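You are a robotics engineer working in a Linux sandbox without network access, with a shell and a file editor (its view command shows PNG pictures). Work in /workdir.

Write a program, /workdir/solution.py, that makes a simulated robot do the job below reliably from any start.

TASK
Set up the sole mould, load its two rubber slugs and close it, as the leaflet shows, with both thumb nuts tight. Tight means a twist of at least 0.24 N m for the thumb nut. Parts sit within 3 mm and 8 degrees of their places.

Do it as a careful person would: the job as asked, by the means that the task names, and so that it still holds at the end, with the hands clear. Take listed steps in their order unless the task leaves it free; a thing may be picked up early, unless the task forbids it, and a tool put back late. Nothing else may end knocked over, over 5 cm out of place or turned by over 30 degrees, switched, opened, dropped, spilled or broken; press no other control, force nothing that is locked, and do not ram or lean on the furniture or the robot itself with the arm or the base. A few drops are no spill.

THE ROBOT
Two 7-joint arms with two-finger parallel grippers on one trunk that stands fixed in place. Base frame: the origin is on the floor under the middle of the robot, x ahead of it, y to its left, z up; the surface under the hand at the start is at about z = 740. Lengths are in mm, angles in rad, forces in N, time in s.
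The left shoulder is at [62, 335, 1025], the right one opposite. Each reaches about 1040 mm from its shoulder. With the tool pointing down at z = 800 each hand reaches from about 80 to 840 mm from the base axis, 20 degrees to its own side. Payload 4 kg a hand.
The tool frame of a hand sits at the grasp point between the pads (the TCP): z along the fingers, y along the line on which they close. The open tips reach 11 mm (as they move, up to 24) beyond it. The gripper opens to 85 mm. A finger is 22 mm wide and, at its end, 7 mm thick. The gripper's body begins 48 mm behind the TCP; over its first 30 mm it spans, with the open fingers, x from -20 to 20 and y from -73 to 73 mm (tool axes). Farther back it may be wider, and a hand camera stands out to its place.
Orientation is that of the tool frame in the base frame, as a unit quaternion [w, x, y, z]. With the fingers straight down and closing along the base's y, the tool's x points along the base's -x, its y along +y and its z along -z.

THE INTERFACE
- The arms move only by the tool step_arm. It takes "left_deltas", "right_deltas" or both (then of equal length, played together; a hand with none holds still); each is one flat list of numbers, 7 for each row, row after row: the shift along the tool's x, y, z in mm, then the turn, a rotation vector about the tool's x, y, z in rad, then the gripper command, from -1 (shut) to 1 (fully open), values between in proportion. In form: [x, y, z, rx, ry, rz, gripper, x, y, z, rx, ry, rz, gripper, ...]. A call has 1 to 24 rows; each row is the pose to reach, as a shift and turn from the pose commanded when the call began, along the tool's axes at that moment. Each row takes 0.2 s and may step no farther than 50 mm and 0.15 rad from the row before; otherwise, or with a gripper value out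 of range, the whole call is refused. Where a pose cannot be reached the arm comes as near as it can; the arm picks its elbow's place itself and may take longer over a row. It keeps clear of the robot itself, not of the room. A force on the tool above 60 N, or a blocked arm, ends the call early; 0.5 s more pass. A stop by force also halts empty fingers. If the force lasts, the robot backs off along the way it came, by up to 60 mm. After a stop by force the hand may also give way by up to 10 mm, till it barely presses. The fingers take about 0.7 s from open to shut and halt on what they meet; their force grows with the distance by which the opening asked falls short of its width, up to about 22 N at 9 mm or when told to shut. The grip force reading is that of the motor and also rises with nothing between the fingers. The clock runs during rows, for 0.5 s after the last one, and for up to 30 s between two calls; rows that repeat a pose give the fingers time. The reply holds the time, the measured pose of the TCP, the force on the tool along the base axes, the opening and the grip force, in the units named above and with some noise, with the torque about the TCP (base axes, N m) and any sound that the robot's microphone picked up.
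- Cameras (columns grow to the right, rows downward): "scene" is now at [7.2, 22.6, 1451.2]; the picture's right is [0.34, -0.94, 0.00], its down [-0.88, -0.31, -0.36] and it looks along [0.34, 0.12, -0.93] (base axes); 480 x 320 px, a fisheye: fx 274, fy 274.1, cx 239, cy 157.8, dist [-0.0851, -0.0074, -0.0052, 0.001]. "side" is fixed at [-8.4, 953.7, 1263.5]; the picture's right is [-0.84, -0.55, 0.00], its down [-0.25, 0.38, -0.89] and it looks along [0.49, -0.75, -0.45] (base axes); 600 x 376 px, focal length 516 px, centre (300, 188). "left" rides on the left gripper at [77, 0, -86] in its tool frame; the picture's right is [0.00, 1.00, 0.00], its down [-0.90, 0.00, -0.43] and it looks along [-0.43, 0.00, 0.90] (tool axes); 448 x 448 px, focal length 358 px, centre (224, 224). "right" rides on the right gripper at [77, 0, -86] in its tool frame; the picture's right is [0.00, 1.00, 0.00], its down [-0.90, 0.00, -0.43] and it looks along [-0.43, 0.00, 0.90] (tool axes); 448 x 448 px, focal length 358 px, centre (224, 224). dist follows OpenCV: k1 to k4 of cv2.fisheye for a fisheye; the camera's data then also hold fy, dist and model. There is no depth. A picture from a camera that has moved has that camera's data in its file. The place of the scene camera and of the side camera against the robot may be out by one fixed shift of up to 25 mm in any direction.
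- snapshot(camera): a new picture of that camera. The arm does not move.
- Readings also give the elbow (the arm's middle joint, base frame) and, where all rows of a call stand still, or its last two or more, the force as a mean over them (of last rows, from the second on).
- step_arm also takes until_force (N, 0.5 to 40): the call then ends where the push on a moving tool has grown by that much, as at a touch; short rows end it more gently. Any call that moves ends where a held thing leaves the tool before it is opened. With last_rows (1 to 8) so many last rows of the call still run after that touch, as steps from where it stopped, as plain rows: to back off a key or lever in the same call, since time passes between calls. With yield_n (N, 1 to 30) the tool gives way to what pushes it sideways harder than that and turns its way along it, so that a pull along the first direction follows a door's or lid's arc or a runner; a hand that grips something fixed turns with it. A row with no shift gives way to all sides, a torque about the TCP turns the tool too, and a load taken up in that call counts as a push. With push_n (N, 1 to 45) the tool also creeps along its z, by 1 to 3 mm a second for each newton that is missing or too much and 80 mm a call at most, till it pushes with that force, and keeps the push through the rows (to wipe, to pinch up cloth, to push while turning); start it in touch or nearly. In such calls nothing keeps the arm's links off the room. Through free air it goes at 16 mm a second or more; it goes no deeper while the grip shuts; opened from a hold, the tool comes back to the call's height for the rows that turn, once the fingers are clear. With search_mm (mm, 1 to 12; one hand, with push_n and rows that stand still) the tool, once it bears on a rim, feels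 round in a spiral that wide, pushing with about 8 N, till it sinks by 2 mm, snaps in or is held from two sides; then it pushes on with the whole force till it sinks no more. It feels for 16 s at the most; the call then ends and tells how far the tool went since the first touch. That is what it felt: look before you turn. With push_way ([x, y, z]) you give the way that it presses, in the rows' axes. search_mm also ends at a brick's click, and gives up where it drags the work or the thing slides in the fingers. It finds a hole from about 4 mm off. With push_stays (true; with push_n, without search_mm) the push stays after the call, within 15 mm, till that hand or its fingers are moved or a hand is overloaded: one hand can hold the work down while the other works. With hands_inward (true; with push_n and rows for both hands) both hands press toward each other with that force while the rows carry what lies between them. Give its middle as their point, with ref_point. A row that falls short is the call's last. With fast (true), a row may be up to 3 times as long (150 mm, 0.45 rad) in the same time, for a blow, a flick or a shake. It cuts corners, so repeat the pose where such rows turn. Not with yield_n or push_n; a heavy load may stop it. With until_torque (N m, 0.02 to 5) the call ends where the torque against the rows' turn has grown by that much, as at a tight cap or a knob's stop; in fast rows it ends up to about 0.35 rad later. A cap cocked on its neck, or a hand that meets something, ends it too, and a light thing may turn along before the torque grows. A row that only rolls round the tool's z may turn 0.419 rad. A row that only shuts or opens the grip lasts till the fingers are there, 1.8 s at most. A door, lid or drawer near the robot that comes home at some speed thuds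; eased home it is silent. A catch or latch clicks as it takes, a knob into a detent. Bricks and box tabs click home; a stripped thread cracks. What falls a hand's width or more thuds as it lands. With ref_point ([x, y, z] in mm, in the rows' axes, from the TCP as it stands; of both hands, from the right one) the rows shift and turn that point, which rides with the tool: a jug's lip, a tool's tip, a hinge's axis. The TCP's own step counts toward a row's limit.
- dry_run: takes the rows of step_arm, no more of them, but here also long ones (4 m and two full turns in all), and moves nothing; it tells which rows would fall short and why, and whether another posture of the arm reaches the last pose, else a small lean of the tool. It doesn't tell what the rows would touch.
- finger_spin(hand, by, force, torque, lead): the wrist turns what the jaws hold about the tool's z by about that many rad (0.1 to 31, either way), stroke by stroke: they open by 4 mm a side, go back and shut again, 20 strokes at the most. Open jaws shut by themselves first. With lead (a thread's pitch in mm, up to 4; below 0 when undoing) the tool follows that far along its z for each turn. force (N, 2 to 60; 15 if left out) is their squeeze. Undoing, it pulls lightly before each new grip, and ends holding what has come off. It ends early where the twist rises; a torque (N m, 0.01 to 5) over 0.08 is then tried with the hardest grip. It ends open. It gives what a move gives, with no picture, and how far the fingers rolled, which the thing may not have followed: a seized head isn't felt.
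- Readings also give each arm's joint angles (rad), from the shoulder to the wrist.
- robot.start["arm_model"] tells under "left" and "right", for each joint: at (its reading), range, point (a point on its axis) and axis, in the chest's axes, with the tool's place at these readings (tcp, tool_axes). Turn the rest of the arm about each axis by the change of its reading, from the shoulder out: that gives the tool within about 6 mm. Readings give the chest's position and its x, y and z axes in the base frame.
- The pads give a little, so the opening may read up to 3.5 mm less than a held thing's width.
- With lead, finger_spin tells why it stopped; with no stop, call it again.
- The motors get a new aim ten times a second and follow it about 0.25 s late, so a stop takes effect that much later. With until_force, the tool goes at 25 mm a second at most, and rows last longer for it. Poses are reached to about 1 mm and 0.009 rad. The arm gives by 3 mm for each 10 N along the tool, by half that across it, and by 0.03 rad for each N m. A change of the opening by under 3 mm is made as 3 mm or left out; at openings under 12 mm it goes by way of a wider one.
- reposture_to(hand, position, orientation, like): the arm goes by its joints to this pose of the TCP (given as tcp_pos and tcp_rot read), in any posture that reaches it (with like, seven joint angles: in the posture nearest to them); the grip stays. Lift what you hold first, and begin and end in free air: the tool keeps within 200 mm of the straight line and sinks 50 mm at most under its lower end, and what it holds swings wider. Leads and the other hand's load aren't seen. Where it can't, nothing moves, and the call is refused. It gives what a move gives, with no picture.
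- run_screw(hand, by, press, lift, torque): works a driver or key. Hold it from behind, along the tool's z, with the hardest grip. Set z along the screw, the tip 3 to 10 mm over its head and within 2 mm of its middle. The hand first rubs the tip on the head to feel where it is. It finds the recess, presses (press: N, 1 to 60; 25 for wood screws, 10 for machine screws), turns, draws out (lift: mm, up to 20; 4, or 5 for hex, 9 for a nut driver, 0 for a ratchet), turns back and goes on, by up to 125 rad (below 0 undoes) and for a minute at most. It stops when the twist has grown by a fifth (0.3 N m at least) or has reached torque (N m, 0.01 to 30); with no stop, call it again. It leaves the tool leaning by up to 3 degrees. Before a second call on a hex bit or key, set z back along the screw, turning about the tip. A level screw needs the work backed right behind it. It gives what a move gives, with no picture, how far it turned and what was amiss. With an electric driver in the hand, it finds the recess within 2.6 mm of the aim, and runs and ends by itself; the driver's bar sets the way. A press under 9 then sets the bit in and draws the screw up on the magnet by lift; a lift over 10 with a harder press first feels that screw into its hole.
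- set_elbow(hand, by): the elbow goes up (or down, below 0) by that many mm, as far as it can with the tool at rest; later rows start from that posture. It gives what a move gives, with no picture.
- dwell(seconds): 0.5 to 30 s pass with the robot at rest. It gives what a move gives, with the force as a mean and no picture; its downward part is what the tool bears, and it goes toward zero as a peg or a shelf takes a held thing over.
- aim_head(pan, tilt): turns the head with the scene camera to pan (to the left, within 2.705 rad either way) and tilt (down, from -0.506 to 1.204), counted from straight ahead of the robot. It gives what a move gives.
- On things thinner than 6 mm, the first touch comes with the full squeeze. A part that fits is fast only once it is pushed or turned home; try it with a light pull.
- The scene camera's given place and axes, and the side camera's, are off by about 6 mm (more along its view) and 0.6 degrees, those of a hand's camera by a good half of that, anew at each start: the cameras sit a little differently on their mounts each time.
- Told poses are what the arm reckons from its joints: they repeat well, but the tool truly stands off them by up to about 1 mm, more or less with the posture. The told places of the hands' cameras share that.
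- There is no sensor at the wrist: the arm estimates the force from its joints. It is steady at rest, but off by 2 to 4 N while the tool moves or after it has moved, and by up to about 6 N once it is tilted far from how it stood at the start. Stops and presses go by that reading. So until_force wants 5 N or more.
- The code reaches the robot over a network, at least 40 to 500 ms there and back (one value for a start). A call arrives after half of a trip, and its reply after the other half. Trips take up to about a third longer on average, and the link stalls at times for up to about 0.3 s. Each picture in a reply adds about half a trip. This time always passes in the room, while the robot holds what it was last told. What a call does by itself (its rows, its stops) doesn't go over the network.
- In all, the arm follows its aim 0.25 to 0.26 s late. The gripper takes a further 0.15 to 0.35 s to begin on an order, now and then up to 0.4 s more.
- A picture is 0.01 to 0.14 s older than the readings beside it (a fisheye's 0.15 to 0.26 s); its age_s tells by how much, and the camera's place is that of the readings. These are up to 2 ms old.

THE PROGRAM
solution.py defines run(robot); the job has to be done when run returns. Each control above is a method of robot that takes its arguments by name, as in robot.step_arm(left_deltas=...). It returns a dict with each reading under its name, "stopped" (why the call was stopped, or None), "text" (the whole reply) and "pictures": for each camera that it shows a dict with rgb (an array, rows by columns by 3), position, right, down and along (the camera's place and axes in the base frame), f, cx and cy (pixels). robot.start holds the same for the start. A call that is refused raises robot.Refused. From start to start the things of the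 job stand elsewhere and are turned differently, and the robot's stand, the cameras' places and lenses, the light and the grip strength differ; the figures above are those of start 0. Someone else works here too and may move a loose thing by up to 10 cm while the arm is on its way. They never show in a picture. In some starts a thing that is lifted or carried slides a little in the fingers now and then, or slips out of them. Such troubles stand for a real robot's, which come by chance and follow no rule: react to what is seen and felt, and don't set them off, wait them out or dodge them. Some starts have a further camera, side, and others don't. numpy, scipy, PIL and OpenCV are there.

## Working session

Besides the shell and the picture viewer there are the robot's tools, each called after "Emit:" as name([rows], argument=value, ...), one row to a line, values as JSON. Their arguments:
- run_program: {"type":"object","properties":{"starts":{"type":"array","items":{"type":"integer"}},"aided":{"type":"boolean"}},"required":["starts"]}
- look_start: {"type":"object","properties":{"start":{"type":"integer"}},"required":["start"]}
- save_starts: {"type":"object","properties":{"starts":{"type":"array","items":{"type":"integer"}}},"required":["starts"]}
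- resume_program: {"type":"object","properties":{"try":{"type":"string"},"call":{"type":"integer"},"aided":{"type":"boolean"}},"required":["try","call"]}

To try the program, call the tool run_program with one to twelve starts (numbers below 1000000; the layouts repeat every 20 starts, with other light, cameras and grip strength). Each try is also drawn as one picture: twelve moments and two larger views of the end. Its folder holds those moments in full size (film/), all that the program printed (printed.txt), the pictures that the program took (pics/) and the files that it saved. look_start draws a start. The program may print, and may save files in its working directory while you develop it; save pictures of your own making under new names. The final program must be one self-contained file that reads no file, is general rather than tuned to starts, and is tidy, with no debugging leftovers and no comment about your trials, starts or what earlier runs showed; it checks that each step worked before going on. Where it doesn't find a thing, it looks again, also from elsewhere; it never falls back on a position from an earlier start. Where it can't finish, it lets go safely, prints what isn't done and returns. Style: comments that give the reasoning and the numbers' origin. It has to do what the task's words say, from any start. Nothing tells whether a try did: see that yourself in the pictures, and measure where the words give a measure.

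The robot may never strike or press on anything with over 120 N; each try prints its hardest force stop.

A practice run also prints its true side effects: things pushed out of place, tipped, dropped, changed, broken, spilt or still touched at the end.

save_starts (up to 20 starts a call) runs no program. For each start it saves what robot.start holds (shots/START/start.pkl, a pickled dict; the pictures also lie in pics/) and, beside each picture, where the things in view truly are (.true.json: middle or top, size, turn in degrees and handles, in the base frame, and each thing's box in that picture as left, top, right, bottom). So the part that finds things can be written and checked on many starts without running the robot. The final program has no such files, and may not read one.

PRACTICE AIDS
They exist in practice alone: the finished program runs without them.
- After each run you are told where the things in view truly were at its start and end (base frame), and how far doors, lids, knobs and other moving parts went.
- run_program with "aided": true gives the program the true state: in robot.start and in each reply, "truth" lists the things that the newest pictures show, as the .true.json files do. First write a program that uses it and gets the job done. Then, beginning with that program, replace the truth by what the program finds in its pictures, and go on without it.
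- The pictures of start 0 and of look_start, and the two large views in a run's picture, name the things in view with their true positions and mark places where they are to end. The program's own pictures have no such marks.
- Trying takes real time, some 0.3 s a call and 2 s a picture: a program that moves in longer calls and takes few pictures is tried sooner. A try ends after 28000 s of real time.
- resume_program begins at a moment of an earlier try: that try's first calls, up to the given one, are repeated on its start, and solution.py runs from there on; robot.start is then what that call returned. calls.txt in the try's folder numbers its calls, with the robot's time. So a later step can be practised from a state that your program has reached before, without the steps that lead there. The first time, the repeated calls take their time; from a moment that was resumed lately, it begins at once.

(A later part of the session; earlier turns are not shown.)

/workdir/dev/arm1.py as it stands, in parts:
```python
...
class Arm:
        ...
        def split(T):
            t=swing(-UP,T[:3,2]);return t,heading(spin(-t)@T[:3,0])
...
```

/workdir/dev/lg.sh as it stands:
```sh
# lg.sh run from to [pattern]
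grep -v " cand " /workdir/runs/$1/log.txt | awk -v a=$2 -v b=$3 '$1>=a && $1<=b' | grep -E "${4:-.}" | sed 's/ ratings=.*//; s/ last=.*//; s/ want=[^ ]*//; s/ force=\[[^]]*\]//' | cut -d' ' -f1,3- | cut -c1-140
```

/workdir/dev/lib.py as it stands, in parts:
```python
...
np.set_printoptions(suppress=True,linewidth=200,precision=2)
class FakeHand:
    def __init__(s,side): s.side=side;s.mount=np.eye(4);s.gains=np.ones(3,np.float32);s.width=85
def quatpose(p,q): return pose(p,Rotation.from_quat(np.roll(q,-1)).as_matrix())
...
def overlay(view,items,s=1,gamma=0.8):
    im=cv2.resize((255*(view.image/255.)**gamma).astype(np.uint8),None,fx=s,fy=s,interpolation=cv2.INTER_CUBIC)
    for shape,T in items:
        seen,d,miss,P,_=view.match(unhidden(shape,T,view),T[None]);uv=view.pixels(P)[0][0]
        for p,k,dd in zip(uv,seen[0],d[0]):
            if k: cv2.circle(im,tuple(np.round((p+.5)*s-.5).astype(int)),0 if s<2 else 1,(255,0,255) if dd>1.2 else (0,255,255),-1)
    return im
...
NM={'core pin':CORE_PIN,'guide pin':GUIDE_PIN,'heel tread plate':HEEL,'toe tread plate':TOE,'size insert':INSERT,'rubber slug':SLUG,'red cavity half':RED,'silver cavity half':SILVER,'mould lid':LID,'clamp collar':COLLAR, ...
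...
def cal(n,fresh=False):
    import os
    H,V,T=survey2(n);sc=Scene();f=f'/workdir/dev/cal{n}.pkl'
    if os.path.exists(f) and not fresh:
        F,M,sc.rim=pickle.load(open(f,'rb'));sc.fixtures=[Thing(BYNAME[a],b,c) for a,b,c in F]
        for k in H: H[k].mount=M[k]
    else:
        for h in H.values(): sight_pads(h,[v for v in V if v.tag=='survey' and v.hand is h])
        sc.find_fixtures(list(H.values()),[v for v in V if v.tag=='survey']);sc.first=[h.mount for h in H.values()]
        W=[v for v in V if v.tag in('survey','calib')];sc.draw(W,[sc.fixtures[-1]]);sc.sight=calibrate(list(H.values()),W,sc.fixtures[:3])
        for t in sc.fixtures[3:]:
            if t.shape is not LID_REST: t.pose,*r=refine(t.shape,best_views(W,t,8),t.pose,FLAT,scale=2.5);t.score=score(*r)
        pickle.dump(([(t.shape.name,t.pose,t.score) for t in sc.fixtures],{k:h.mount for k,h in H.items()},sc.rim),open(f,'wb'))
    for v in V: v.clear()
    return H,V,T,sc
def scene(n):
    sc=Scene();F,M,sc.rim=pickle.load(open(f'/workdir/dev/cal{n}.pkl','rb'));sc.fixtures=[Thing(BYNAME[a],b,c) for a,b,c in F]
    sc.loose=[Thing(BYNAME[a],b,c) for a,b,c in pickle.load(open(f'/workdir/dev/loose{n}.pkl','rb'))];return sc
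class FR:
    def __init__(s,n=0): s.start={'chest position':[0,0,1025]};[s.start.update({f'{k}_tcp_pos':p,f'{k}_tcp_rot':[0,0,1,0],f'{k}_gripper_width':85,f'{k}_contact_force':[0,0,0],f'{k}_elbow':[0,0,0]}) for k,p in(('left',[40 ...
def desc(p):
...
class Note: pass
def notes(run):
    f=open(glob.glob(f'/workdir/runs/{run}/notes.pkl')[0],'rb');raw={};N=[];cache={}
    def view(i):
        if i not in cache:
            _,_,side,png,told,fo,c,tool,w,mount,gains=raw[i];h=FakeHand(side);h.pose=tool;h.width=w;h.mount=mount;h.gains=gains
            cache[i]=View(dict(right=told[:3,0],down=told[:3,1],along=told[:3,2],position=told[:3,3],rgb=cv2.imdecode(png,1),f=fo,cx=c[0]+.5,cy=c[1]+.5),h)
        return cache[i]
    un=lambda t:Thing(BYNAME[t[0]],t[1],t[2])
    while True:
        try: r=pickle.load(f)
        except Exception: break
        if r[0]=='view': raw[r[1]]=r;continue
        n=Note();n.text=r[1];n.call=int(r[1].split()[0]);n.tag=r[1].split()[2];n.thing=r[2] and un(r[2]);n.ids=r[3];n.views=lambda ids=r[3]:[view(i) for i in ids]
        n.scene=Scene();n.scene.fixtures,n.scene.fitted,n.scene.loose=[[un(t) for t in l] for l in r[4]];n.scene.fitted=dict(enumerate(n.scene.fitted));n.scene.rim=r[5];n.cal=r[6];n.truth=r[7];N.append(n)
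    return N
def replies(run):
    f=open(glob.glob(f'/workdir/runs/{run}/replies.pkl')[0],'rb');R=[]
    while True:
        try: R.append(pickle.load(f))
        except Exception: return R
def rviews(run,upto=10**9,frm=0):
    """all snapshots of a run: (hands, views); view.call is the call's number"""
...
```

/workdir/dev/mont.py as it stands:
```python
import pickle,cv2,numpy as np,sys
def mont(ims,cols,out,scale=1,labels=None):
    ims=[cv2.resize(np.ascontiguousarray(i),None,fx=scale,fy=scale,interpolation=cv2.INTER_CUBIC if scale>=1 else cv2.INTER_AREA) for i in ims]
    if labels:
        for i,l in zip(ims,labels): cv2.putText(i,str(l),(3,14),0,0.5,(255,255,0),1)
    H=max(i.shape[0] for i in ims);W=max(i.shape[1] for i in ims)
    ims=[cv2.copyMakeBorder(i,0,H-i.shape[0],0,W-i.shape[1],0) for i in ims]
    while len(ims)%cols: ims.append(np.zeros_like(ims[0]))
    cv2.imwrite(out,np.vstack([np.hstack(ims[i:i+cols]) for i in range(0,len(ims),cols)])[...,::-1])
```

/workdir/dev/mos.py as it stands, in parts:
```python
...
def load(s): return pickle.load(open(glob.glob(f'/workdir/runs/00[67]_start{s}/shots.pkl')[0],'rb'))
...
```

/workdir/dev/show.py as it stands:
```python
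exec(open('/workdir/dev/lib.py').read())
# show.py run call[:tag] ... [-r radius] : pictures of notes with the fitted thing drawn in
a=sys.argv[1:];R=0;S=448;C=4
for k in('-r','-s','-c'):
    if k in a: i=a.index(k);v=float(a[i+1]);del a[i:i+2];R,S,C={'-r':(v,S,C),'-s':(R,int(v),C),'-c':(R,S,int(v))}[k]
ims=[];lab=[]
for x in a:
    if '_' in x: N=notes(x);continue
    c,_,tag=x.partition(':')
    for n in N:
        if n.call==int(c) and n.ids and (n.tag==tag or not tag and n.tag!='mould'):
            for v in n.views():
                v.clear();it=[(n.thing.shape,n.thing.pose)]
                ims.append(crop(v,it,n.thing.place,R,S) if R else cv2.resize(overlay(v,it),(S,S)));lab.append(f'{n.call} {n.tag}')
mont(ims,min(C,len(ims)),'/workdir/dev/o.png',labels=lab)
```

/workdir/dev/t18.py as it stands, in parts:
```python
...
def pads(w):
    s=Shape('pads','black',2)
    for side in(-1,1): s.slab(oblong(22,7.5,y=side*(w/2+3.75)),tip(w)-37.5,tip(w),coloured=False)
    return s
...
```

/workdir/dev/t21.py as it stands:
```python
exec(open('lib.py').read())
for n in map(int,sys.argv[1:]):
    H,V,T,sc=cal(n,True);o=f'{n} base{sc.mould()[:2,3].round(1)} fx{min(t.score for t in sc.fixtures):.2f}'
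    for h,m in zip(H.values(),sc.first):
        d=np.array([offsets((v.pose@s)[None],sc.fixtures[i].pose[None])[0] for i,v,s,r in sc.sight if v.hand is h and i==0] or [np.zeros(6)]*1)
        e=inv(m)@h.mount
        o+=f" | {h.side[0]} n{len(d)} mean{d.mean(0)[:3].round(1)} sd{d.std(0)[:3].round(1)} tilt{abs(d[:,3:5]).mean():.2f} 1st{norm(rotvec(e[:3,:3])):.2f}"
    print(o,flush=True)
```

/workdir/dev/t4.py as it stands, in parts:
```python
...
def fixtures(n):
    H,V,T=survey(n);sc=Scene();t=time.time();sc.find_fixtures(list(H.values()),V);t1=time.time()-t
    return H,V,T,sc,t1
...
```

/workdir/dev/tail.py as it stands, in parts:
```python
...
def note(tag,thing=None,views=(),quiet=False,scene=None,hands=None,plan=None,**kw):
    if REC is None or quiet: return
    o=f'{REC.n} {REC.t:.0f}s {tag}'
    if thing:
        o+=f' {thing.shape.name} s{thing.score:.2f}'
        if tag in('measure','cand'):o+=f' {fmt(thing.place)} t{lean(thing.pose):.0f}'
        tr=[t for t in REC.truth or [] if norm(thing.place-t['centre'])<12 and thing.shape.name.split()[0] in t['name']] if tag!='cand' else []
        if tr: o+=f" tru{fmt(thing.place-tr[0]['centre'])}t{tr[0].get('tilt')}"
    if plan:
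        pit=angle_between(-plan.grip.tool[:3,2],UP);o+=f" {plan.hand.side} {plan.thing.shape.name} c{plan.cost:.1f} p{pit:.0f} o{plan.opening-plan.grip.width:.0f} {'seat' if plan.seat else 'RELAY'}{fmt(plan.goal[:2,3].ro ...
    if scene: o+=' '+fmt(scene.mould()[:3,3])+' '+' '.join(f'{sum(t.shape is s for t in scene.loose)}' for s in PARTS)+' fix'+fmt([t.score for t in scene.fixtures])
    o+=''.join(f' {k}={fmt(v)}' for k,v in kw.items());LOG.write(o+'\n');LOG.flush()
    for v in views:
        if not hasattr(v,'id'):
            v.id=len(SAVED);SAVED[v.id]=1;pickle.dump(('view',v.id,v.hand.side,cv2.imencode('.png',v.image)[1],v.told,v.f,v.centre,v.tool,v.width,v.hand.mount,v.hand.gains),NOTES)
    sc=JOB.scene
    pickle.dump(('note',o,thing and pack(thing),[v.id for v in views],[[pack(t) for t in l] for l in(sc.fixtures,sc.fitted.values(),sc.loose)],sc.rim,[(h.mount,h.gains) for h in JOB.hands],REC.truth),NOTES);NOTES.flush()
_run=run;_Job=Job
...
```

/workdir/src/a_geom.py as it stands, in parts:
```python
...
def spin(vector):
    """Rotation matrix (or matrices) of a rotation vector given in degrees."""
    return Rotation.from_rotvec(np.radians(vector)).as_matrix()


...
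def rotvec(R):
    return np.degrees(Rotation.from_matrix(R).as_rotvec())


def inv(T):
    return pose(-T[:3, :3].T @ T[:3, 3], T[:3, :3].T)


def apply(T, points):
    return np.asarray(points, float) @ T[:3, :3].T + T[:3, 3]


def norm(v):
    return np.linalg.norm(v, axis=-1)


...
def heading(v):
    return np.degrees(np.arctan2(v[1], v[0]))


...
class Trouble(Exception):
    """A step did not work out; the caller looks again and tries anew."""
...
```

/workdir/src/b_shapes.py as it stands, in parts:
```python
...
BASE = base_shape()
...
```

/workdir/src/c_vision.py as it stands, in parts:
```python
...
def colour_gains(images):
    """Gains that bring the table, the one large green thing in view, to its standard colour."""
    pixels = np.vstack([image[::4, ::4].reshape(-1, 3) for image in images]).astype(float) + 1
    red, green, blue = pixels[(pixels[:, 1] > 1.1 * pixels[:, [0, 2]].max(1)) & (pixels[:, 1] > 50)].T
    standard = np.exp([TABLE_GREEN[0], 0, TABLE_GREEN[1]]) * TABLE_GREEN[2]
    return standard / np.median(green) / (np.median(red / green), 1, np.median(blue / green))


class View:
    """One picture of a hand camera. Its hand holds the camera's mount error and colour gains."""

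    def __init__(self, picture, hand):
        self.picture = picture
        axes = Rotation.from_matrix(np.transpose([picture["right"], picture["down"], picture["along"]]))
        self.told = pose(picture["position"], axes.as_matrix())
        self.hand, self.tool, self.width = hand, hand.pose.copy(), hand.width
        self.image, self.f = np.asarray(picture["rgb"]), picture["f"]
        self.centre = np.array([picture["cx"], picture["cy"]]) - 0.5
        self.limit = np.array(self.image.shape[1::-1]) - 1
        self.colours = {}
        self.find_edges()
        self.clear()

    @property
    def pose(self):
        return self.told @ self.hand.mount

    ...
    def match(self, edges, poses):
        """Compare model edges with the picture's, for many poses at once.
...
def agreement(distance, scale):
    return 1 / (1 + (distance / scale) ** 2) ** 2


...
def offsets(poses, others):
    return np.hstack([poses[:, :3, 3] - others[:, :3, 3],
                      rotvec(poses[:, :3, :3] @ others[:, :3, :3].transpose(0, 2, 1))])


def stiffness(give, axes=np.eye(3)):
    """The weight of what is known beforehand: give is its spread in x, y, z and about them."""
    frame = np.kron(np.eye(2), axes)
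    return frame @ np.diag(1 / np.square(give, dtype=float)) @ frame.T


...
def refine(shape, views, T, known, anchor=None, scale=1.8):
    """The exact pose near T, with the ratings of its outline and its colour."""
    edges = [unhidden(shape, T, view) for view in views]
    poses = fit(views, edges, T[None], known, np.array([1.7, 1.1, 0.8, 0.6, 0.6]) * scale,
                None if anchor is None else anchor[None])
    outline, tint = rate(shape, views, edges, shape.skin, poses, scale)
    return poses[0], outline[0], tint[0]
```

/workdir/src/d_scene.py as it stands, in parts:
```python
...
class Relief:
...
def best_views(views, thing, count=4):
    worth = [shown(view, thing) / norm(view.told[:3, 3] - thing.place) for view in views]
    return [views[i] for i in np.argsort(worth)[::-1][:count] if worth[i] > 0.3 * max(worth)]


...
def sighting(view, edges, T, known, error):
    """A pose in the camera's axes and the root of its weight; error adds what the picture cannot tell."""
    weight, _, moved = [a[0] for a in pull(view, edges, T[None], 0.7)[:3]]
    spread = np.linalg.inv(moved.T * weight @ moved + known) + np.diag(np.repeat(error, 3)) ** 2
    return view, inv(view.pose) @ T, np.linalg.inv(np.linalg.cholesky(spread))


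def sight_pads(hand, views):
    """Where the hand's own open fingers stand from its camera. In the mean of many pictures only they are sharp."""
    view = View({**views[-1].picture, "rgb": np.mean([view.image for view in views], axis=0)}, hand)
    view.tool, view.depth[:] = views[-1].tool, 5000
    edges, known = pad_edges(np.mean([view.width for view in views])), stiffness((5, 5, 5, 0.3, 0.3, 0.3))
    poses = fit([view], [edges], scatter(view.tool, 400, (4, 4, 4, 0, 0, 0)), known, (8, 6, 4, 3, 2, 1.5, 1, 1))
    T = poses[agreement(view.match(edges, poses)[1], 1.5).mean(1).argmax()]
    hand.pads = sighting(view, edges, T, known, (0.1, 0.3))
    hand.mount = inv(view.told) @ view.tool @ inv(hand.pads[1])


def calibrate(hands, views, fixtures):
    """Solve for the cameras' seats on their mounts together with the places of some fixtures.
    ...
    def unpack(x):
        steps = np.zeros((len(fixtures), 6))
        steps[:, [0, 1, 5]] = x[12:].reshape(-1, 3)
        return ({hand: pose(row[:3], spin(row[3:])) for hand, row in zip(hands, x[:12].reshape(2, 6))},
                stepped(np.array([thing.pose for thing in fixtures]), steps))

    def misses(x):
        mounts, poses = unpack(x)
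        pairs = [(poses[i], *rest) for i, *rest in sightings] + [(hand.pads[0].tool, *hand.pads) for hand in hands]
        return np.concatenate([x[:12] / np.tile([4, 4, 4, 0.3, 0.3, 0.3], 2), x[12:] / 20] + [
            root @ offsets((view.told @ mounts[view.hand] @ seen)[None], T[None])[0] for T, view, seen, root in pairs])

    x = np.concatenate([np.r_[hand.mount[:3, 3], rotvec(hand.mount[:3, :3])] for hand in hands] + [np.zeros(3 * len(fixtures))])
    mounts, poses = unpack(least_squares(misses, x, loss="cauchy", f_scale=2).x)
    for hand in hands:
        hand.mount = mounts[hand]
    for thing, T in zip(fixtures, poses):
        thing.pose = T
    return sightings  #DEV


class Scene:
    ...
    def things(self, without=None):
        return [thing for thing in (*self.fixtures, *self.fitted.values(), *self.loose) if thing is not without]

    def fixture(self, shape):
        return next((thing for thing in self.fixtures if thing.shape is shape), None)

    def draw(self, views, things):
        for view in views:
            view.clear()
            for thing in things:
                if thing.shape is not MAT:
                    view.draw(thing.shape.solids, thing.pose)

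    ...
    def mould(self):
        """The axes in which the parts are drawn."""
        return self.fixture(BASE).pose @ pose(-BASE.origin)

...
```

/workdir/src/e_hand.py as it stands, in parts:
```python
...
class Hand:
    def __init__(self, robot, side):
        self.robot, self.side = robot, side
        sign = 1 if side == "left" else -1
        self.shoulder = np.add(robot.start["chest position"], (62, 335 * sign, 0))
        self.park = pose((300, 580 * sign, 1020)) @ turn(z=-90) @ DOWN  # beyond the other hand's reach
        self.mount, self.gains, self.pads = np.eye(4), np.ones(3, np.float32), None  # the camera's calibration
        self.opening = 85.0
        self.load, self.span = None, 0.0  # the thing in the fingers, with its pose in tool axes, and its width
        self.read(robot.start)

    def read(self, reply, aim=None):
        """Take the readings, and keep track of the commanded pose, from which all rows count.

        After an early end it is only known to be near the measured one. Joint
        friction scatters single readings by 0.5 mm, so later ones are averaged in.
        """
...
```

```bash
cd /workdir; python3 - <<'EOF'
import re
def sub(f,a,b):
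    s=open(f).read();assert s.count(a)==1,(f,a,s.count(a));open(f,'w').write(s.replace(a,b))
sub('src/c_vision.py','''    """One picture of a hand camera. Its hand holds the camera's mount error and colour gains."""

    def __init__(self, picture, hand):
        self.picture = picture
        axes = Rotation.from_matrix(np.transpose([picture["right"], picture["down"], picture["along"]]))
        self.told = pose(picture["position"], axes.as_matrix())
''','''    """One picture of a hand camera. Its hand holds the camera's pose in tool axes and its colour gains."""

    def __init__(self, picture, hand):
        self.picture = picture
''')
sub('src/c_vision.py','return self.told @ self.hand.mount','return self.tool @ self.hand.camera')
sub('src/d_scene.py','norm(view.told[:3, 3] - thing.place)','norm(view.pose[:3, 3] - thing.place)')
sub('src/d_scene.py','''    T = poses[agreement(view.match(edges, poses)[1], 1.5).mean(1).argmax()]
    hand.pads = sighting(view, edges, T, known, (0.1, 0.3))
    hand.mount = inv(view.told) @ view.tool @ inv(hand.pads[1])
''','''    ratings = agreement(view.match(edges, poses)[1], 1.5).mean(1)
    if ratings.max() < 0.5:
        raise Trouble(f"the {hand.side} camera does not make out its fingers")
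    hand.pads = sighting(view, edges, poses[ratings.argmax()], known, (0.1, 0.3))
    hand.camera = inv(hand.pads[1])
''')
sub('src/d_scene.py','''        return ({hand: pose(row[:3], spin(row[3:])) for hand, row in zip(hands, x[:12].reshape(2, 6))},''',
'''        return ({hand: hand.told_camera @ pose(row[:3], spin(row[3:])) for hand, row in zip(hands, x[:12].reshape(2, 6))},''')
sub('src/d_scene.py','''        mounts, poses = unpack(x)
''','''        cameras, poses = unpack(x)
''')
sub('src/d_scene.py','(view.told @ mounts[view.hand] @ seen)','(view.tool @ cameras[view.hand] @ seen)')
sub('src/d_scene.py','''    x = np.concatenate([np.r_[hand.mount[:3, 3], rotvec(hand.mount[:3, :3])] for hand in hands] + [np.zeros(3 * len(fixtures))])
    mounts, poses = unpack(least_squares(misses, x, loss="cauchy", f_scale=2).x)
    for hand in hands:
        hand.mount = mounts[hand]
''','''    errors = [inv(hand.told_camera) @ hand.camera for hand in hands]
    x = np.concatenate([np.r_[E[:3, 3], rotvec(E[:3, :3])] for E in errors] + [np.zeros(3 * len(fixtures))])
    cameras, poses = unpack(least_squares(misses, x, loss="cauchy", f_scale=2).x)
    for hand in hands:
        hand.camera = cameras[hand]
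''')
sub('src/e_hand.py','''        self.mount, self.gains, self.pads = np.eye(4), np.ones(3, np.float32), None  # the camera's calibration
''','')
sub('src/e_hand.py','''        self.read(robot.start)
''','''        self.read(robot.start)
        # A picture's told place strays from the told tool by up to 1.6 mm, so the camera is reckoned from the tool.
        picture = robot.start["pictures"][side]
        axes = Rotation.from_matrix(np.transpose([picture[axis] for axis in ("right", "down", "along")]))
        self.told_camera = self.camera = inv(self.pose) @ pose(picture["position"], axes.as_matrix())
        self.gains, self.pads = np.ones(3, np.float32), None
''')
sub('dev/tail.py','v.told,v.f,v.centre,v.tool,v.width,v.hand.mount,v.hand.gains','None,v.f,v.centre,v.tool,v.width,v.hand.camera,v.hand.gains')
sub('dev/tail.py','(h.mount,h.gains)','(h.camera,h.gains)')
sub('dev/lib.py',"s.mount=np.eye(4);","s.told_camera=s.camera=NOMINAL;")
sub('dev/lib.py',"class FakeHand:","NOMINAL=pose((77,0,-86),spin([-20,-19.96,88.38]))\nclass FakeHand:")
sub('dev/lib.py',"H[k].mount=M[k]","H[k].camera=M[k]")
sub('dev/lib.py',"sc.first=[h.mount for","sc.first=[h.camera for")
sub('dev/lib.py',"{k:h.mount for","{k:h.camera for")
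sub('dev/lib.py',"h.mount=mount;h.gains=gains","h.camera=mount if told is None else inv(tool)@told@mount;h.gains=gains")
sub('dev/lib.py',"right=told[:3,0],down=told[:3,1],along=told[:3,2],position=told[:3,3],rgb=cv2.imdecode(png,1)","rgb=cv2.imdecode(png,1)")
sub('dev/lib.py',"s.start={'chest position':[0,0,1025]};","s.start={'chest position':[0,0,1025],'pictures':{k:dict(right=[0,1,0],down=[.9,0,.43],along=[.43,0,-.9],position=[323,y,1086]) for k,y in(('left',400),('right',-200))}};")
sub('dev/t21.py','e=inv(m)@h.mount','e=inv(m)@h.camera')
EOF
cd dev; sh par.sh t21.py; python3 - <<'EOF'
exec(open('lib.py').read())
H,V=rviews('013_start41',60);T={}
for v in V:
    for t in v.truth or []: T.setdefault(t['name'],t)
for t in T.values(): print({k:v for k,v in t.items() if k not in('box','boxes')})
EOF
```

```text
20 base[489.6 220. ] fx0.81 | l n5 mean[-0.  -0.  -0.9] sd[0.4 0.3 0.2] tilt0.12 1st0.04 | r n1 mean[0. 0. 0.] sd[0. 0. 0.] tilt0.00 1st0.18
21 base[490.2 270.3] fx0.80 | l n5 mean[ 0.1 -0.  -0.5] sd[0.3 0.2 0.4] tilt0.11 1st0.10 | r n1 mean[0. 0. 0.] sd[0. 0. 0.] tilt0.00 1st0.10
22 base[440.  220.3] fx0.63 | l n5 mean[-0.  -0.  -0.7] sd[0.4 0.1 0.3] tilt0.08 1st0.12 | r n1 mean[0. 0. 0.] sd[0. 0. 0.] tilt0.00 1st0.27
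23 base[490.2  70.1] fx0.82 | l n5 mean[-0.  -0.  -0.4] sd[0.3 0.3 0.4] tilt0.10 1st0.10 | r n1 mean[0. 0. 0.] sd[0. 0. 0.] tilt0.00 1st0.13
25 base[440.2  69.9] fx0.82 | l n6 mean[-0.  -0.  -0.7] sd[0.2 0.3 0.8] tilt0.13 1st0.07 | r n1 mean[0. 0. 0.] sd[0. 0. 0.] tilt0.00 1st0.10
26 base[489.3 270.4] fx0.78 | l n6 mean[ 0.  -0.  -0.8] sd[0.3 0.2 0.2] tilt0.11 1st0.06 | r n1 mean[0. 0. 0.] sd[0. 0. 0.] tilt0.00 1st0.04
27 base[540.2 170.4] fx0.79 | l n5 mean[-0.   0.  -0.3] sd[0.3 0.2 0.2] tilt0.08 1st0.16 | r n1 mean[0. 0. 0.] sd[0. 0. 0.] tilt0.00 1st0.20
28 base[440.  119.7] fx0.79 | l n6 mean[-0.   0.  -0.5] sd[0.2 0.3 0.5] tilt0.11 1st0.08 | r n1 mean[0. 0. 0.] sd[0. 0. 0.] tilt0.00 1st0.06
29 base[489.6 220.2] fx0.74 | l n5 mean[-0.  -0.  -0.9] sd[0.3 0.2 0.4] tilt0.09 1st0.18 | r n1 mean[0. 0. 0.] sd[0. 0. 0.] tilt0.00 1st0.16
31 base[540.4 170.4] fx0.63 | l n5 mean[-0.   0.  -0.2] sd[0.2 0.2 0.2] tilt0.12 1st0.12 | r n1 mean[0. 0. 0.] sd[0. 0. 0.] tilt0.00 1st0.14
32 base[540.2 270.4] fx0.55 | l n5 mean[ 0.  -0.  -1.1] sd[0.1 0.2 0.4] tilt0.13 1st0.12 | r n1 mean[0. 0. 0.] sd[0. 0. 0.] tilt0.00 1st0.14
35 base[489.8 169.9] fx0.74 | l n5 mean[-0.   0.  -0.7] sd[0.2 0.2 0.2] tilt0.10 1st0.17 | r n1 mean[0. 0. 0.] sd[0. 0. 0.] tilt0.00 1st0.10
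36 base[489.8 219.9] fx0.78 | l n5 mean[-0.  -0.  -0.8] sd[0.3 0.3 0.2] tilt0.10 1st0.06 | r n1 mean[0. 0. 0.] sd[0. 0. 0.] tilt0.00 1st0.17
38 base[440.3 219.7] fx0.65 | l n5 mean[-0.1 -0.  -0.9] sd[0.2 0.2 0.5] tilt0.12 1st0.24 | r n1 mean[0. 0. 0.] sd[0. 0. 0.] tilt0.00 1st0.19
{'name': 'guide pin', 'centre': [575.0, 76.0, 778.0], 'size': [10.0, 10.0, 58.0], 'yaw': -90.0, 'tilt': 0, 'foot_top_z': [749.0, 807.0]}
{'name': 'core pin', 'centre': [302.0, 72.0, 761.0], 'size': [10.0, 10.0, 25.0], 'yaw': -88.0, 'tilt': 0, 'foot_top_z': [749.0, 774.0]}
{'name': 'heel tread plate', 'centre': [364.0, 61.0, 754.0], 'size': [65.0, 50.0, 10.0], 'yaw': 12.0, 'tilt': 0, 'foot_top_z': [749.0, 759.0]}
{'name': 'size insert', 'centre': [460.0, 35.0, 754.0], 'size': [24.0, 56.0, 10.0], 'yaw': 30.0, 'tilt': 0, 'foot_top_z': [749.0, 759.0]}
{'name': 'toe tread plate', 'centre': [448.0, -103.0, 754.0], 'size': [65.0, 59.0, 10.0], 'yaw': -90.0, 'tilt': 0, 'foot_top_z': [749.0, 759.0]}
{'name': 'rubber slug', 'centre': [602.0, 210.0, 747.0], 'size': [27.0, 27.0, 14.0], 'yaw': -8.0, 'tilt': 0, 'foot_top_z': [740.0, 754.0]}
{'name': 'red cavity half', 'centre': [367.0, 604.0, 762.0], 'size': [184.0, 52.0, 26.0], 'yaw': 97.0, 'tilt': 0, 'foot_top_z': [749.0, 775.0]}
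{'name': 'silver cavity half', 'centre': [445.0, 557.0, 762.0], 'size': [184.0, 52.0, 26.0], 'yaw': -91.0, 'tilt': 0, 'foot_top_z': [749.0, 775.0]}
{'name': 'mould lid', 'centre': [558.0, 555.0, 778.0], 'size': [240.0, 104.0, 44.0], 'yaw': -91.0, 'tilt': 0, 'foot_top_z': [756.0, 800.0]}
{'name': 'clamp collar', 'centre': [276.0, -73.0, 745.0], 'size': [24.0, 24.0, 10.0], 'yaw': 94.0, 'tilt': 0, 'foot_top_z': [740.0, 750.0]}
{'name': 'thumb nut', 'centre': [283.0, 173.0, 748.0], 'size': [32.0, 32.0, 16.0], 'yaw': -87.0, 'tilt': 0, 'foot_top_z': [740.0, 756.0]}
```

```bash
cd /workdir/dev
cat > t26.py <<'EOF'
exec(open('lib.py').read())
for run in sys.argv[1:]:
    N=[n for n in notes(run) if n.tag=='survey'][0]
    H,V=rviews(run,N.call)
    for k,n in(('left',9),('right',6)):
        h=H[k];own=[v for v in V if v.hand is h];h.width=85.1;h.gains=colour_gains([v.image for v in own[:n]]);sight_pads(h,own[:n])
    sc=N.scene;sc.draw(V,[sc.fixtures[-1]]);calibrate(list(H.values()),V,sc.fixtures[:3]);print(run,sc.mould()[:3,3],heading(sc.mould()[:,0]))
    pickle.dump(({k:h.camera for k,h in H.items()},[t.pose for t in sc.fixtures]),open(f'recal_{run}.pkl','wb'))
EOF
export OMP_NUM_THREADS=1; (python3 t26.py 013_start40 013_start41 013_start43 > o1.txt 2>&1 & python3 t26.py 013_start46 013_start49 013_start55 > o2.txt 2>&1; wait); cat o1.txt o2.txt
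python3 - <<'EOF'
s=open('lib.py').read()
s=s.replace("raw={};N=[];cache={}\n","raw={};N=[];cache={};import os;rc=f'/workdir/dev/recal_{run}.pkl';rc=pickle.load(open(rc,'rb')) if os.path.exists(rc) else None\n")
s=s.replace("h.gains=gains\n","h.gains=gains\n            if rc: h.camera=rc[0][side]\n")
s=s.replace("n.scene.fitted=dict(","[setattr(t,'pose',p) for t,p in zip(n.scene.fixtures,rc[1] if rc else [])];n.scene.fitted=dict(")
open('lib.py','w').write(s)
EOF
for r in 41 43 55; do echo == $r; sh lg.sh 013_start$r 0 9999 "TROUBLE|end" | cut -c1-70 | tr '\n' ';'; echo; done; sh lg.sh 013_start43 0 9999 "slug|nut|collar" | head -70
```

```text
013_start40 [489.83 220.03 764.  ] -89.97623650064278
013_start41 [489.56 271.47 763.98] -89.92031666024438
013_start43 [489.37  70.3  763.98] -90.06303204735485
013_start46 [489.73 270.19 763.98] -89.91172143937708
013_start49 [488.72 220.18 763.99] -89.7792878675076
013_start55 [488.32 169.36 764.02] -89.98684066003626
== 41
175 TROUBLE text=the core pin does not go into its place;219 TROUBLE text=the core pin does not go into its place;261 TROUBLE text=the core pin does not go into its place;302 TROUBLE text=the core pin does not go into its place;345 TROUBLE text=the core pin left the fingers;359 TROUBLE text=the core pin is not where it was;486 TROUBLE text=the slug is not where it was;516 TROUBLE text=the slug does not sit right;598 TROUBLE text=the guide pin is not where it was;675 TROUBLE text=the red half left the fingers;704 TROUBLE text=the red half is not where it was;733 TROUBLE text=the guide pin is not where it was;765 TROUBLE text=the guide pin is not where it was;791 TROUBLE text=the guide pin is not where it was;793 end real=1215.3 cpu=95.6;
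== 43
163 TROUBLE text=the toe plate does not go into its place;309 TROUBLE text=the slug is not where it was;602 TROUBLE text=the thumb nut does not go into its place;647 TROUBLE text=the thumb nut does not go into its place;685 TROUBLE text=the thumb nut left the fingers;699 TROUBLE text=the thumb nut is not where it was;739 TROUBLE text=the thumb nut does not go into its place;740 end real=1228.0 cpu=78.3;
== 55
411 TROUBLE text=the silver half does not go into its place;463 TROUBLE text=the silver half does not go into its place;627 TROUBLE text=the thumb nut does not go into its place;677 TROUBLE text=the right arm does not get to its pose;729 TROUBLE text=the collar does not go into its place;777 TROUBLE text=the collar does not go into its place;825 end real=1370.0 cpu=75.9;
282 plan right slug c2.0 p0 o16 seat[488.0 115.0]
284 measure slug s0.73 [587.0 -22.3 747.0] t0 tru[-0.96 0.65 0.01]t0 joint=0.77 moved=[2.0 -0.46 0]
284 plan right slug c1.9 p0 o16 seat[488.0 115.0]
287 grasp slug s1.00 tru[-0.96 0.65 0.01]t0 short=0.24 width=25.6
290 load slug s0.65 tru[-0.21 0.12 -0.22]t0 rated=[0.65 0.73] off=[-0.23 0.1 0.04 0.02 -0.33 -0]
297 seated slug s0.69 tru[-1.2 0.51 0.21]t0 off=[-0.14 0.66 0.48] turn=[0.5 0.22 0.09]
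306 plan left slug c2.9 p0 o16 seat[491.0 28.0]
309 measure slug s0.02 [317.3 -267.8 756.0] t0 joint=0.05 moved=[-9.6 2.9 0]
309 TROUBLE text=the slug is not where it was
322 plan right slug c2.6 p0 o16 seat[491.0 28.0]
324 measure slug s0.81 [415.1 -275.7 756.0] t0 tru[-0.85 -0.7 0.02]t0 joint=0.79 moved=[2.0 -1.2 0]
324 plan right slug c2.3 p0 o16 seat[491.0 28.0]
327 grasp slug s1.00 tru[-0.85 -0.7 0.02]t0 short=0.51 width=25.6
330 load slug s0.65 tru[-0.74 -0.32 -0.4]t0 rated=[0.65 0.69] off=[-0.11 -0.17 0.22 -0.06 0.09 0]
336 seated slug s0.62 tru[-1.0 -0.09 0.05]t0 off=[0.17 0.04 0.09] turn=[0.59 0.52 -0.04]
473 seated slug s0.76 tru[-0.91 0.7 0.07]t0 off=[-0.07 0.7 0.44] turn=[0.82 0.22 -0.02]
473 seated slug s0.75 tru[-1.1 0.49 -0.3]t0 off=[0.14 0.12 0.06] turn=[0.55 -0.2 -0.02]
516 plan left collar c2.2 p0 o16 seat[488.0 177.0]
518 measure collar s0.75 [346.7 -178.7 754.0] t0 joint=0.65 moved=[-1.3 2.2 0.02]
518 plan left collar c1.8 p0 o16 seat[488.0 177.0]
521 grasp collar s1.00 short=0.62 width=24.1
527 load collar s0.70 rated=[0.58 0.7] off=[-1.7 -0.29 1.4 -0.04 1 -0.02]
533 load collar s0.44 rated=[0.44 0.53] off=[0.76 -0.14 -1.9 -0 -0.07 -0]
541 seated collar s0.74 off=[0 0.07 -0.14] turn=[-0.78 0.49 -0.03]
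545 plan right collar c3.4 p14 o16 seat[488.0 -35.0]
551 measure collar s0.76 [559.1 -86.8 754.0] t0 joint=0.81 moved=[-0.67 -0.36 1.5]
551 plan right collar c1.9 p0 o16 seat[488.0 -35.0]
554 measure collar s0.85 [559.3 -86.6 754.0] t0 joint=0.82 moved=[0.19 0.23 0.01]
554 plan right collar c1.7 p0 o16 seat[488.0 -35.0]
557 grasp collar s1.00 short=0.24 width=24.1
560 load collar s0.77 rated=[0.64 0.77] off=[-1.4 0.43 1.7 0 2.2 -0.01]
567 seated collar s0.81 off=[0.9 0.16 -0.39] turn=[-0.41 -0.09 -0.08]
571 plan right thumb nut c1.9 p0 o16 seat[488.0 -35.0]
573 measure thumb nut s0.74 [328.2 63.7 748.0] t0 joint=0.8 moved=[1.2 -0.57 -0.02]
573 plan right thumb nut c1.8 p0 o16 seat[488.0 -35.0]
576 grasp thumb nut s1.00 short=0.48 width=31.6
579 load thumb nut s0.71 rated=[0.53 0.71] off=[-1.1 0.29 1.4 0.05 2.6 -0.01]
584 load thumb nut s0.68 rated=[0.68 0.73] off=[-0.53 -0.02 0.01 -0.03 0.52 0.04]
590 load thumb nut s0.68 rated=[0.68 0.73] off=[-0.05 0.11 0.14 0.02 0.47 -0]
596 load thumb nut s0.64 rated=[0.64 0.71] off=[-0.08 -0.05 0.2 0.01 0.53 0.01]
602 load thumb nut s0.65 rated=[0.65 0.72] off=[-0.09 0.07 0.11 0.03 0.45 -0.03]
602 TROUBLE text=the thumb nut does not go into its place
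606 load thumb nut s0.88 rated=[0.59 0.88] off=[-0.5 -0.29 3.5 -0.03 0.48 0.04]
617 seated collar s0.79 off=[0.85 0.42 -0.29] turn=[0.03 -0.14 0.03]
617 seated collar s0.75 off=[1.5 0.22 -0.45] turn=[-0.22 -1.5 0.06]
619 plan right thumb nut c2.3 p0 o16 seat[488.0 -35.0]
621 measure thumb nut s0.75 [372.7 -114.9 757.0] t0 joint=0.76 moved=[1.1 1.2 1.5]
621 plan right thumb nut c2.1 p0 o16 seat[488.0 -35.0]
624 grasp thumb nut s1.00 short=0.7 width=31.6
627 load thumb nut s0.64 rated=[0.64 0.73] off=[-0.46 0.08 0.2 0.02 0.62 0.02]
631 load thumb nut s0.71 rated=[0.71 0.72] off=[0.32 -0 -0.18 0.06 0.07 0.01]
636 load thumb nut s0.69 rated=[0.69 0.74] off=[-0.26 -0.18 0.15 0.01 0.58 0]
643 load thumb nut s0.72 rated=[0.72 0.77] off=[-0.6 0.08 0.08 0.04 0.68 0]
647 load thumb nut s0.65 rated=[0.65 0.68] off=[1.3 0.03 -0 -0.01 -0.49 0.02]
647 TROUBLE text=the thumb nut does not go into its place
649 load thumb nut s0.66 rated=[0.66 0.73] off=[0.19 -0.18 0.23 -0.06 -0.16 0.03]
662 seated collar s0.82 off=[0.92 0.72 -0] turn=[-0.12 -0.03 -0.03]
664 plan right thumb nut c2.0 p0 o16 seat[488.0 -35.0]
666 measure thumb nut s0.77 [336.0 10.0 748.0] t0 joint=0.78 moved=[-0.49 -0.37 -0.49]
666 plan right thumb nut c1.8 p0 o16 seat[488.0 -35.0]
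671 grasp thumb nut s1.00 short=0.76 width=31.6
674 load thumb nut s0.65 rated=[0.65 0.75] off=[-0.3 -0.13 0.22 -0.01 0.61 -0]
678 load thumb nut s0.61 rated=[0.61 0.71] off=[0.4 0.13 -1.3 0.04 0.5 -0]
683 load thumb nut s0.79 rated=[0.64 0.79] off=[-1.2 -0.04 2.2 -0 1.3 0.03]
685 TROUBLE text=the thumb nut left the fingers
690 seated collar s0.77 off=[0.92 0.8 0.13] turn=[-0.09 -0.41 -0.03]
696 plan right thumb nut c1.9 p0 o16 seat[488.0 -35.0]
699 measure thumb nut s0.52 [487.7 -31.5 816.0] t0 joint=0.37 moved=[0.44 -6.9 0.01]
699 TROUBLE text=the thumb nut is not where it was
706 seated collar s0.82 off=[0.97 0.5 -0.24] turn=[-0.02 -0.22 0.01]
```

```bash
cd /workdir/dev; grep -v " cand " ../runs/013_start43/log.txt | awk '$1>=516 && $1<=647' | grep -E "near|down|rubbed|mould" | cut -d' ' -f1,3- | cut -c1-110; python3 show.py 013_start43 527:load 533:load 579:load 584:load 590:load 602:load 631:load 643:load -r 35 -s 400
```

```text
527 mould base s0.19 off=[-0.6 0.3 -0.08 -0.02 0.02 0.01]
531 near err=[0.31 -0.15 -0.24]
532 down err=[0.21 0.65 24.1] force=[-0.7 0.5 0] width=24.1
533 mould base s0.19 off=[-0.86 0.3 -0.02 -0 0.01 0.05]
535 near err=[-0.32 0.17 0.36]
536 down err=[-1.2 1.6 17.4] force=[-0.4 3.8 -1.4] width=24.1
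537 rubbed err=[-0.42 0.77 -0.04] force=[-4.5 6.2 6.7] width=24.1
541 mould base s0.35 off=[-0.61 1.0 0.01 -0 0.02 0.05]
560 mould base s0.81 off=[0.97 -0.16 0.09 0.02 -0.03 0.03]
562 near err=[-0.03 0.12 -0.28]
563 down err=[-0.43 0.12 -1.5] force=[-0.6 2.8 4.4] width=24.1
567 mould base s0.81 off=[1.2 -0.11 0.08 0.02 -0.04 0]
579 mould base s0.76 off=[0.97 -0.01 0.06 -0.01 -0.01 0.07]
581 near err=[-0.16 -0.11 0.14]
582 down err=[-0.56 0.39 3.8] force=[0.8 1.6 -0.4] width=31.2
583 rubbed err=[-0.46 0.29 3.5] force=[-3.0 0.4 11.5] width=31.2
584 mould base s0.71 off=[1.2 0.24 0.11 -0.01 -0 0.06]
587 near err=[0.16 -0.12 -0.18]
588 down err=[-0.84 0.48 3.5] force=[1.4 0.4 -0.6] width=31.2
589 rubbed err=[-0.84 0.48 3.5] force=[-2.4 0.5 10.4] width=31.2
590 mould base s0.71 off=[1.2 -0.13 0.05 0.01 -0.01 0.06]
593 near err=[-0.03 0.31 0.12]
594 down err=[-0.73 0.71 3.9] force=[0.9 3.0 1.6] width=31.2
595 rubbed err=[-0.73 0.71 3.8] force=[-2.6 0.7 14.0] width=31.2
596 mould base s0.59 off=[0.68 0.16 -0.05 0.02 -0.01 -0.03]
599 near err=[0.47 -0.91 0.57]
600 down err=[-0.03 0.59 3.8] force=[1.6 1.7 0.8] width=31.2
601 rubbed err=[0.07 0.59 3.8] force=[-1.6 -0.4 13.0] width=31.2
602 mould base s0.61 off=[0.76 0.13 -0.01 0.02 -0.01 -0.09]
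608 near err=[-0.38 -0.04 -0.25]
609 down err=[-0.38 -0.14 -1.5] force=[0 -0.8 4.0] width=31.2
617 mould base s0.84 off=[0.77 -0.35 -0.09 -0 0.01 -0.03]
617 mould base s0.84 off=[0.77 -0.35 -0.09 -0 0.01 -0.03]
617 mould base s0.84 off=[0.77 -0.35 -0.09 -0 0.01 -0.03]
627 mould base s0.41 off=[0.69 -0.26 0.03 -0.01 0.01 -0.06]
629 near err=[-0.14 -0.79 -0.44]
630 down err=[-0.14 0.91 11.8] force=[2.0 0.9 0.7] width=31.6
631 mould base s0.36 off=[0.39 -0.51 0.03 -0.01 0.06 -0.02]
633 near err=[0.12 0.59 -0.17]
634 down err=[0.22 -1.2 4.6] force=[2.4 -0.1 0.6] width=31.6
635 rubbed err=[0.22 -1.2 4.5] force=[-0.2 -4.6 12.7] width=31.6
636 mould base s0.35 off=[0.42 -0.36 0.02 -0 0.04 -0.03]
640 near err=[-0.27 -0.03 -0.29]
641 down err=[0.13 -0.83 4.2] force=[0.4 1.3 0.4] width=31.6
642 rubbed err=[0.13 -0.83 4.2] force=[-0.4 1.0 -0.1] width=31.6
643 mould base s0.30 off=[0.3 -0.39 0.02 -0 0.07 0.03]
645 near err=[-0.35 -0.37 0.79]
646 down err=[0.75 0.83 12.0] force=[0.7 1.2 0.1] width=31.2
647 mould base s0.28 off=[0.43 -0.33 0.01 -0 0.04 -0.02]
```

View /workdir/dev/o.png

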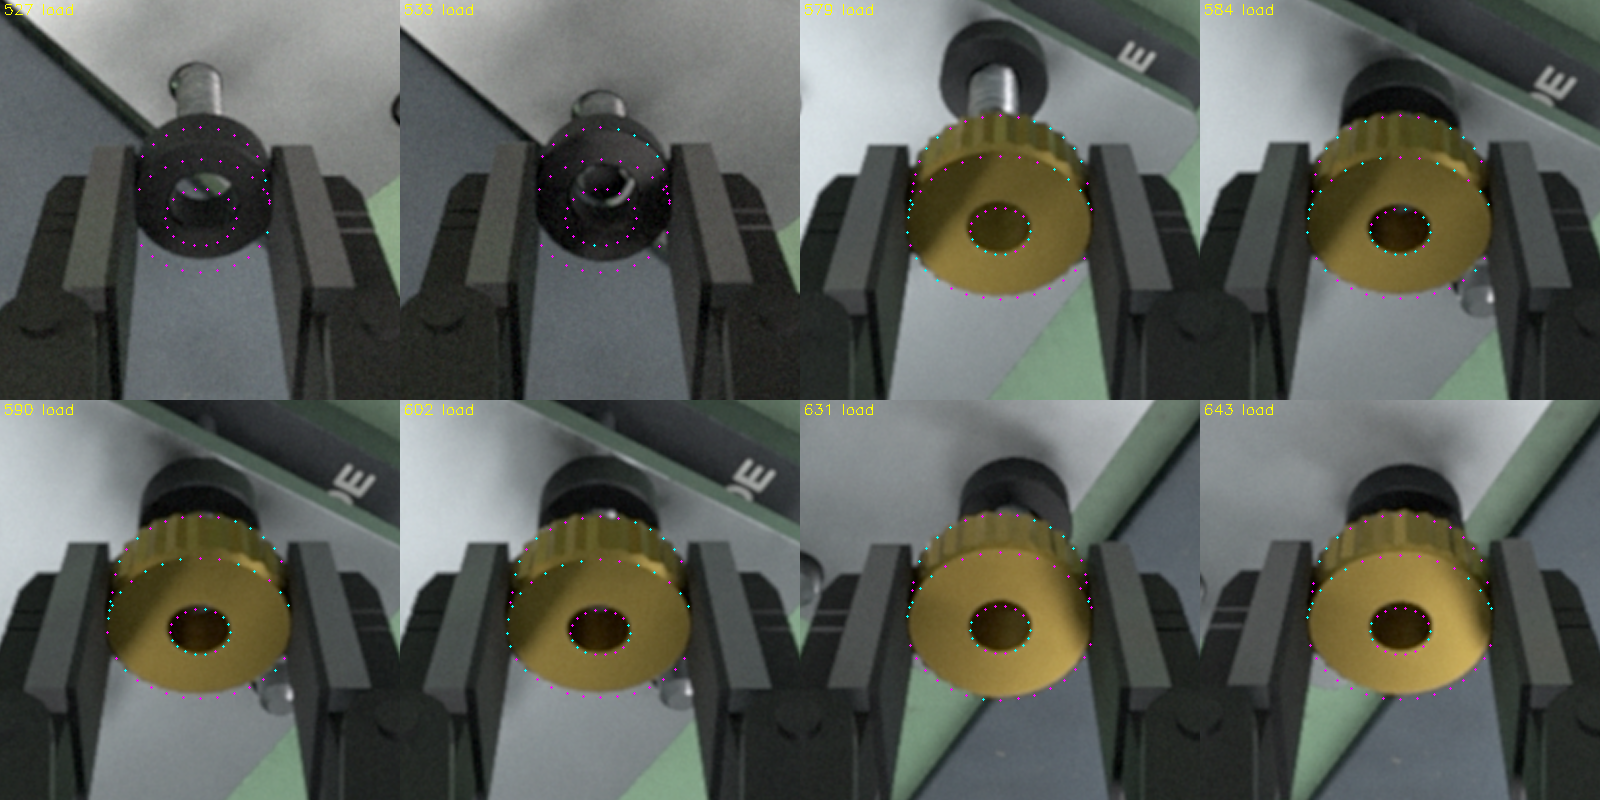

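```bash
cd /workdir/dev; cat > t27.py <<'EOF'
exec(open('lib.py').read())
for run in sys.argv[1:]:
    R=replies(run);N=notes(run);out=[]
    def tool(c,side):
        while f'{side}_tcp_pos' not in R[c][2]: c-=1
        return quatpose(R[c][2][f'{side}_tcp_pos'],R[c][2][f'{side}_tcp_rot'])
    g=None
    for n in N:
        if n.tag=='plan': side=n.text.split()[3]
        if n.tag in('grasp','load'):
            tr=[t for t in n.truth or [] if norm(n.thing.place-t['centre'])<20 and NM.get(t['name']) is n.thing.shape]
            if not tr: g=None;continue
            T=tool(n.call,side);p=apply(inv(T),tr[0]['centre'])
            if n.tag=='grasp': g=(p,tr[0])
            elif g:
                d=p-g[0]
                if abs(d[[0,2]]).max()>1.3 or abs(tr[0]['tilt']-g[1]['tilt'])>1: out.append(f"{n.call} {n.thing.shape.name[:6]} {d.round(1)} t{tr[0]['tilt']}")
                else: out.append('.')
                g=None
    print(run,' '.join(out))
EOF
python3 t27.py 013_start4{0,1,3,6,9} 013_start55; for r in 41 43; do grep -B3 -E "left the fingers" ../runs/013_start$r/log.txt | cut -c1-150; done
```

```text
013_start40 . . . 195 size i [-0.  -2.5  0.2] t2 .
013_start41 . 104 heel p [ 2.6  0.2 -0.1] t0 . . . . . 328 core p [ 0.2  0.1 -1.3] t1 . . . 441 core p [-0.4  1.   1.4] t1 460 core p [ 0.4  1.4 -1.4] t1 . 531 slug [ 0.1  1.3 -0.5] t3 . . . . . 656 silver [ 0.5  0.2 -0.3] t2
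013_start43 . . . 146 toe pl [-0.6 -0.8  1. ] t2 . . . . . . . . . . 408 guide  [ 0.4 -0.5  1.4] t0 429 silver [ 3.2 -1.1  2.5] t1 . 492 lid [-1.3 -1.  -0.4] t0
013_start46 . . . .
013_start49 92 size i [0.4 1.8 1.3] t3 . . . . . . 297 core p [-0.6  1.4  0.3] t3 . . . . . .
013_start55 . . . . . . . 233 core p [ 0.2  0.6 -0.9] t0 . 269 slug [-1.4  0.1 -0.3] t1 . . . . . . . 490 silver [-1.5 -0.3  0.7] t0 515 red ha [-2.2  0.7  0.4] t1 537 lid [ 0.3 -1.8  0.7] t1 .
340 664s plan left core pin c2.2 p0 o16 seat[489.0 249.0]
343 672s grasp core pin s1.00 tru[0.15 -1.3 0.19]t0 short=1.0 width=10.0 want=9.9 force=[-1.9 0.2 1.1]
345 677s reply stopped=stopped in row 9 (left hand): the held thing left the tool; the commanded pose is now the measured one extra={}
345 677s TROUBLE text=the core pin left the fingers
--
670 1362s plan left red half c4.7 p0 o16 seat[462.0 270.0]
673 1370s grasp red half s1.00 tru[-0.44 -0.61 -0.01]t0 short=0.71 width=27.1 want=25.5 force=[-3.8 0.8 1.9]
675 1377s reply stopped=stopped in row 24 (left hand): the held thing left the tool; the commanded pose is now the measured one extra={}
675 1377s TROUBLE text=the red half left the fingers
683 1216s load thumb nut s0.79 rated=[0.64 0.79] off=[-1.2 -0.04 2.2 -0 1.3 0.03]
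683 1216s mould base s0.36 off=[0.51 -0.3 0.01 -0 0.05 -0.02]
685 1219s reply stopped=stopped in row 2 (right hand): the held thing left the tool; the commanded pose is now the measured one extra={}
685 1219s TROUBLE text=the thumb nut left the fingers
--
  File "solution.py", line 1179, in travel
    arrived = self.play(poses)
  File "solution.py", line 1106, in play
    raise Dropped(f"the {self.load.shape.name} left the fingers")
<run_path>.Dropped: the thumb nut left the fingers
```

```bash
cd /workdir/dev; cat > t28.py <<'EOF'
exec(open('lib.py').read())
ims=[];lab=[]
for run,calls in(('013_start43',(527,579,627,492,429)),('013_start55',(515,537,269))):
    N=notes(run)
    for n in N:
        if n.call in calls and n.tag=='load':
            v=n.views()[0];sc=n.scene;sc.draw([v],sc.things());v.draw(n.thing.shape.solids,n.thing.pose,1)
            base=sc.fixture(BASE);T,o,_=refine(BASE,[v],base.pose,stiffness((1.2,1.2,.6,.15,.15,.25)))
            print(n.call,round(o,2),offsets(T[None],base.pose[None])[0]);ims.append(overlay(v,[(BASE,T)],1));lab.append(str(n.call))
mont(ims,4,'o.png',labels=lab)
EOF
python3 t28.py
```

```text
429 0.7 [ 0.19 -0.04 -0.19  0.01 -0.02 -0.04]
492 0.0 [0. 0. 0. 0. 0. 0.]
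527 0.22 [-0.28 -0.3  -0.01 -0.    0.    0.05]
579 0.71 [ 0.65  0.44  0.07 -0.   -0.01  0.09]
627 0.26 [-0.06  0.29 -0.09  0.02  0.02  0.03]
269 0.8 [ 0.27  0.2  -0.85 -0.02  0.02 -0.08]
515 0.38 [ 0.41  0.   -0.01 -0.   -0.    0.  ]
537 0.0 [0. 0. 0. 0. 0. 0.]
```

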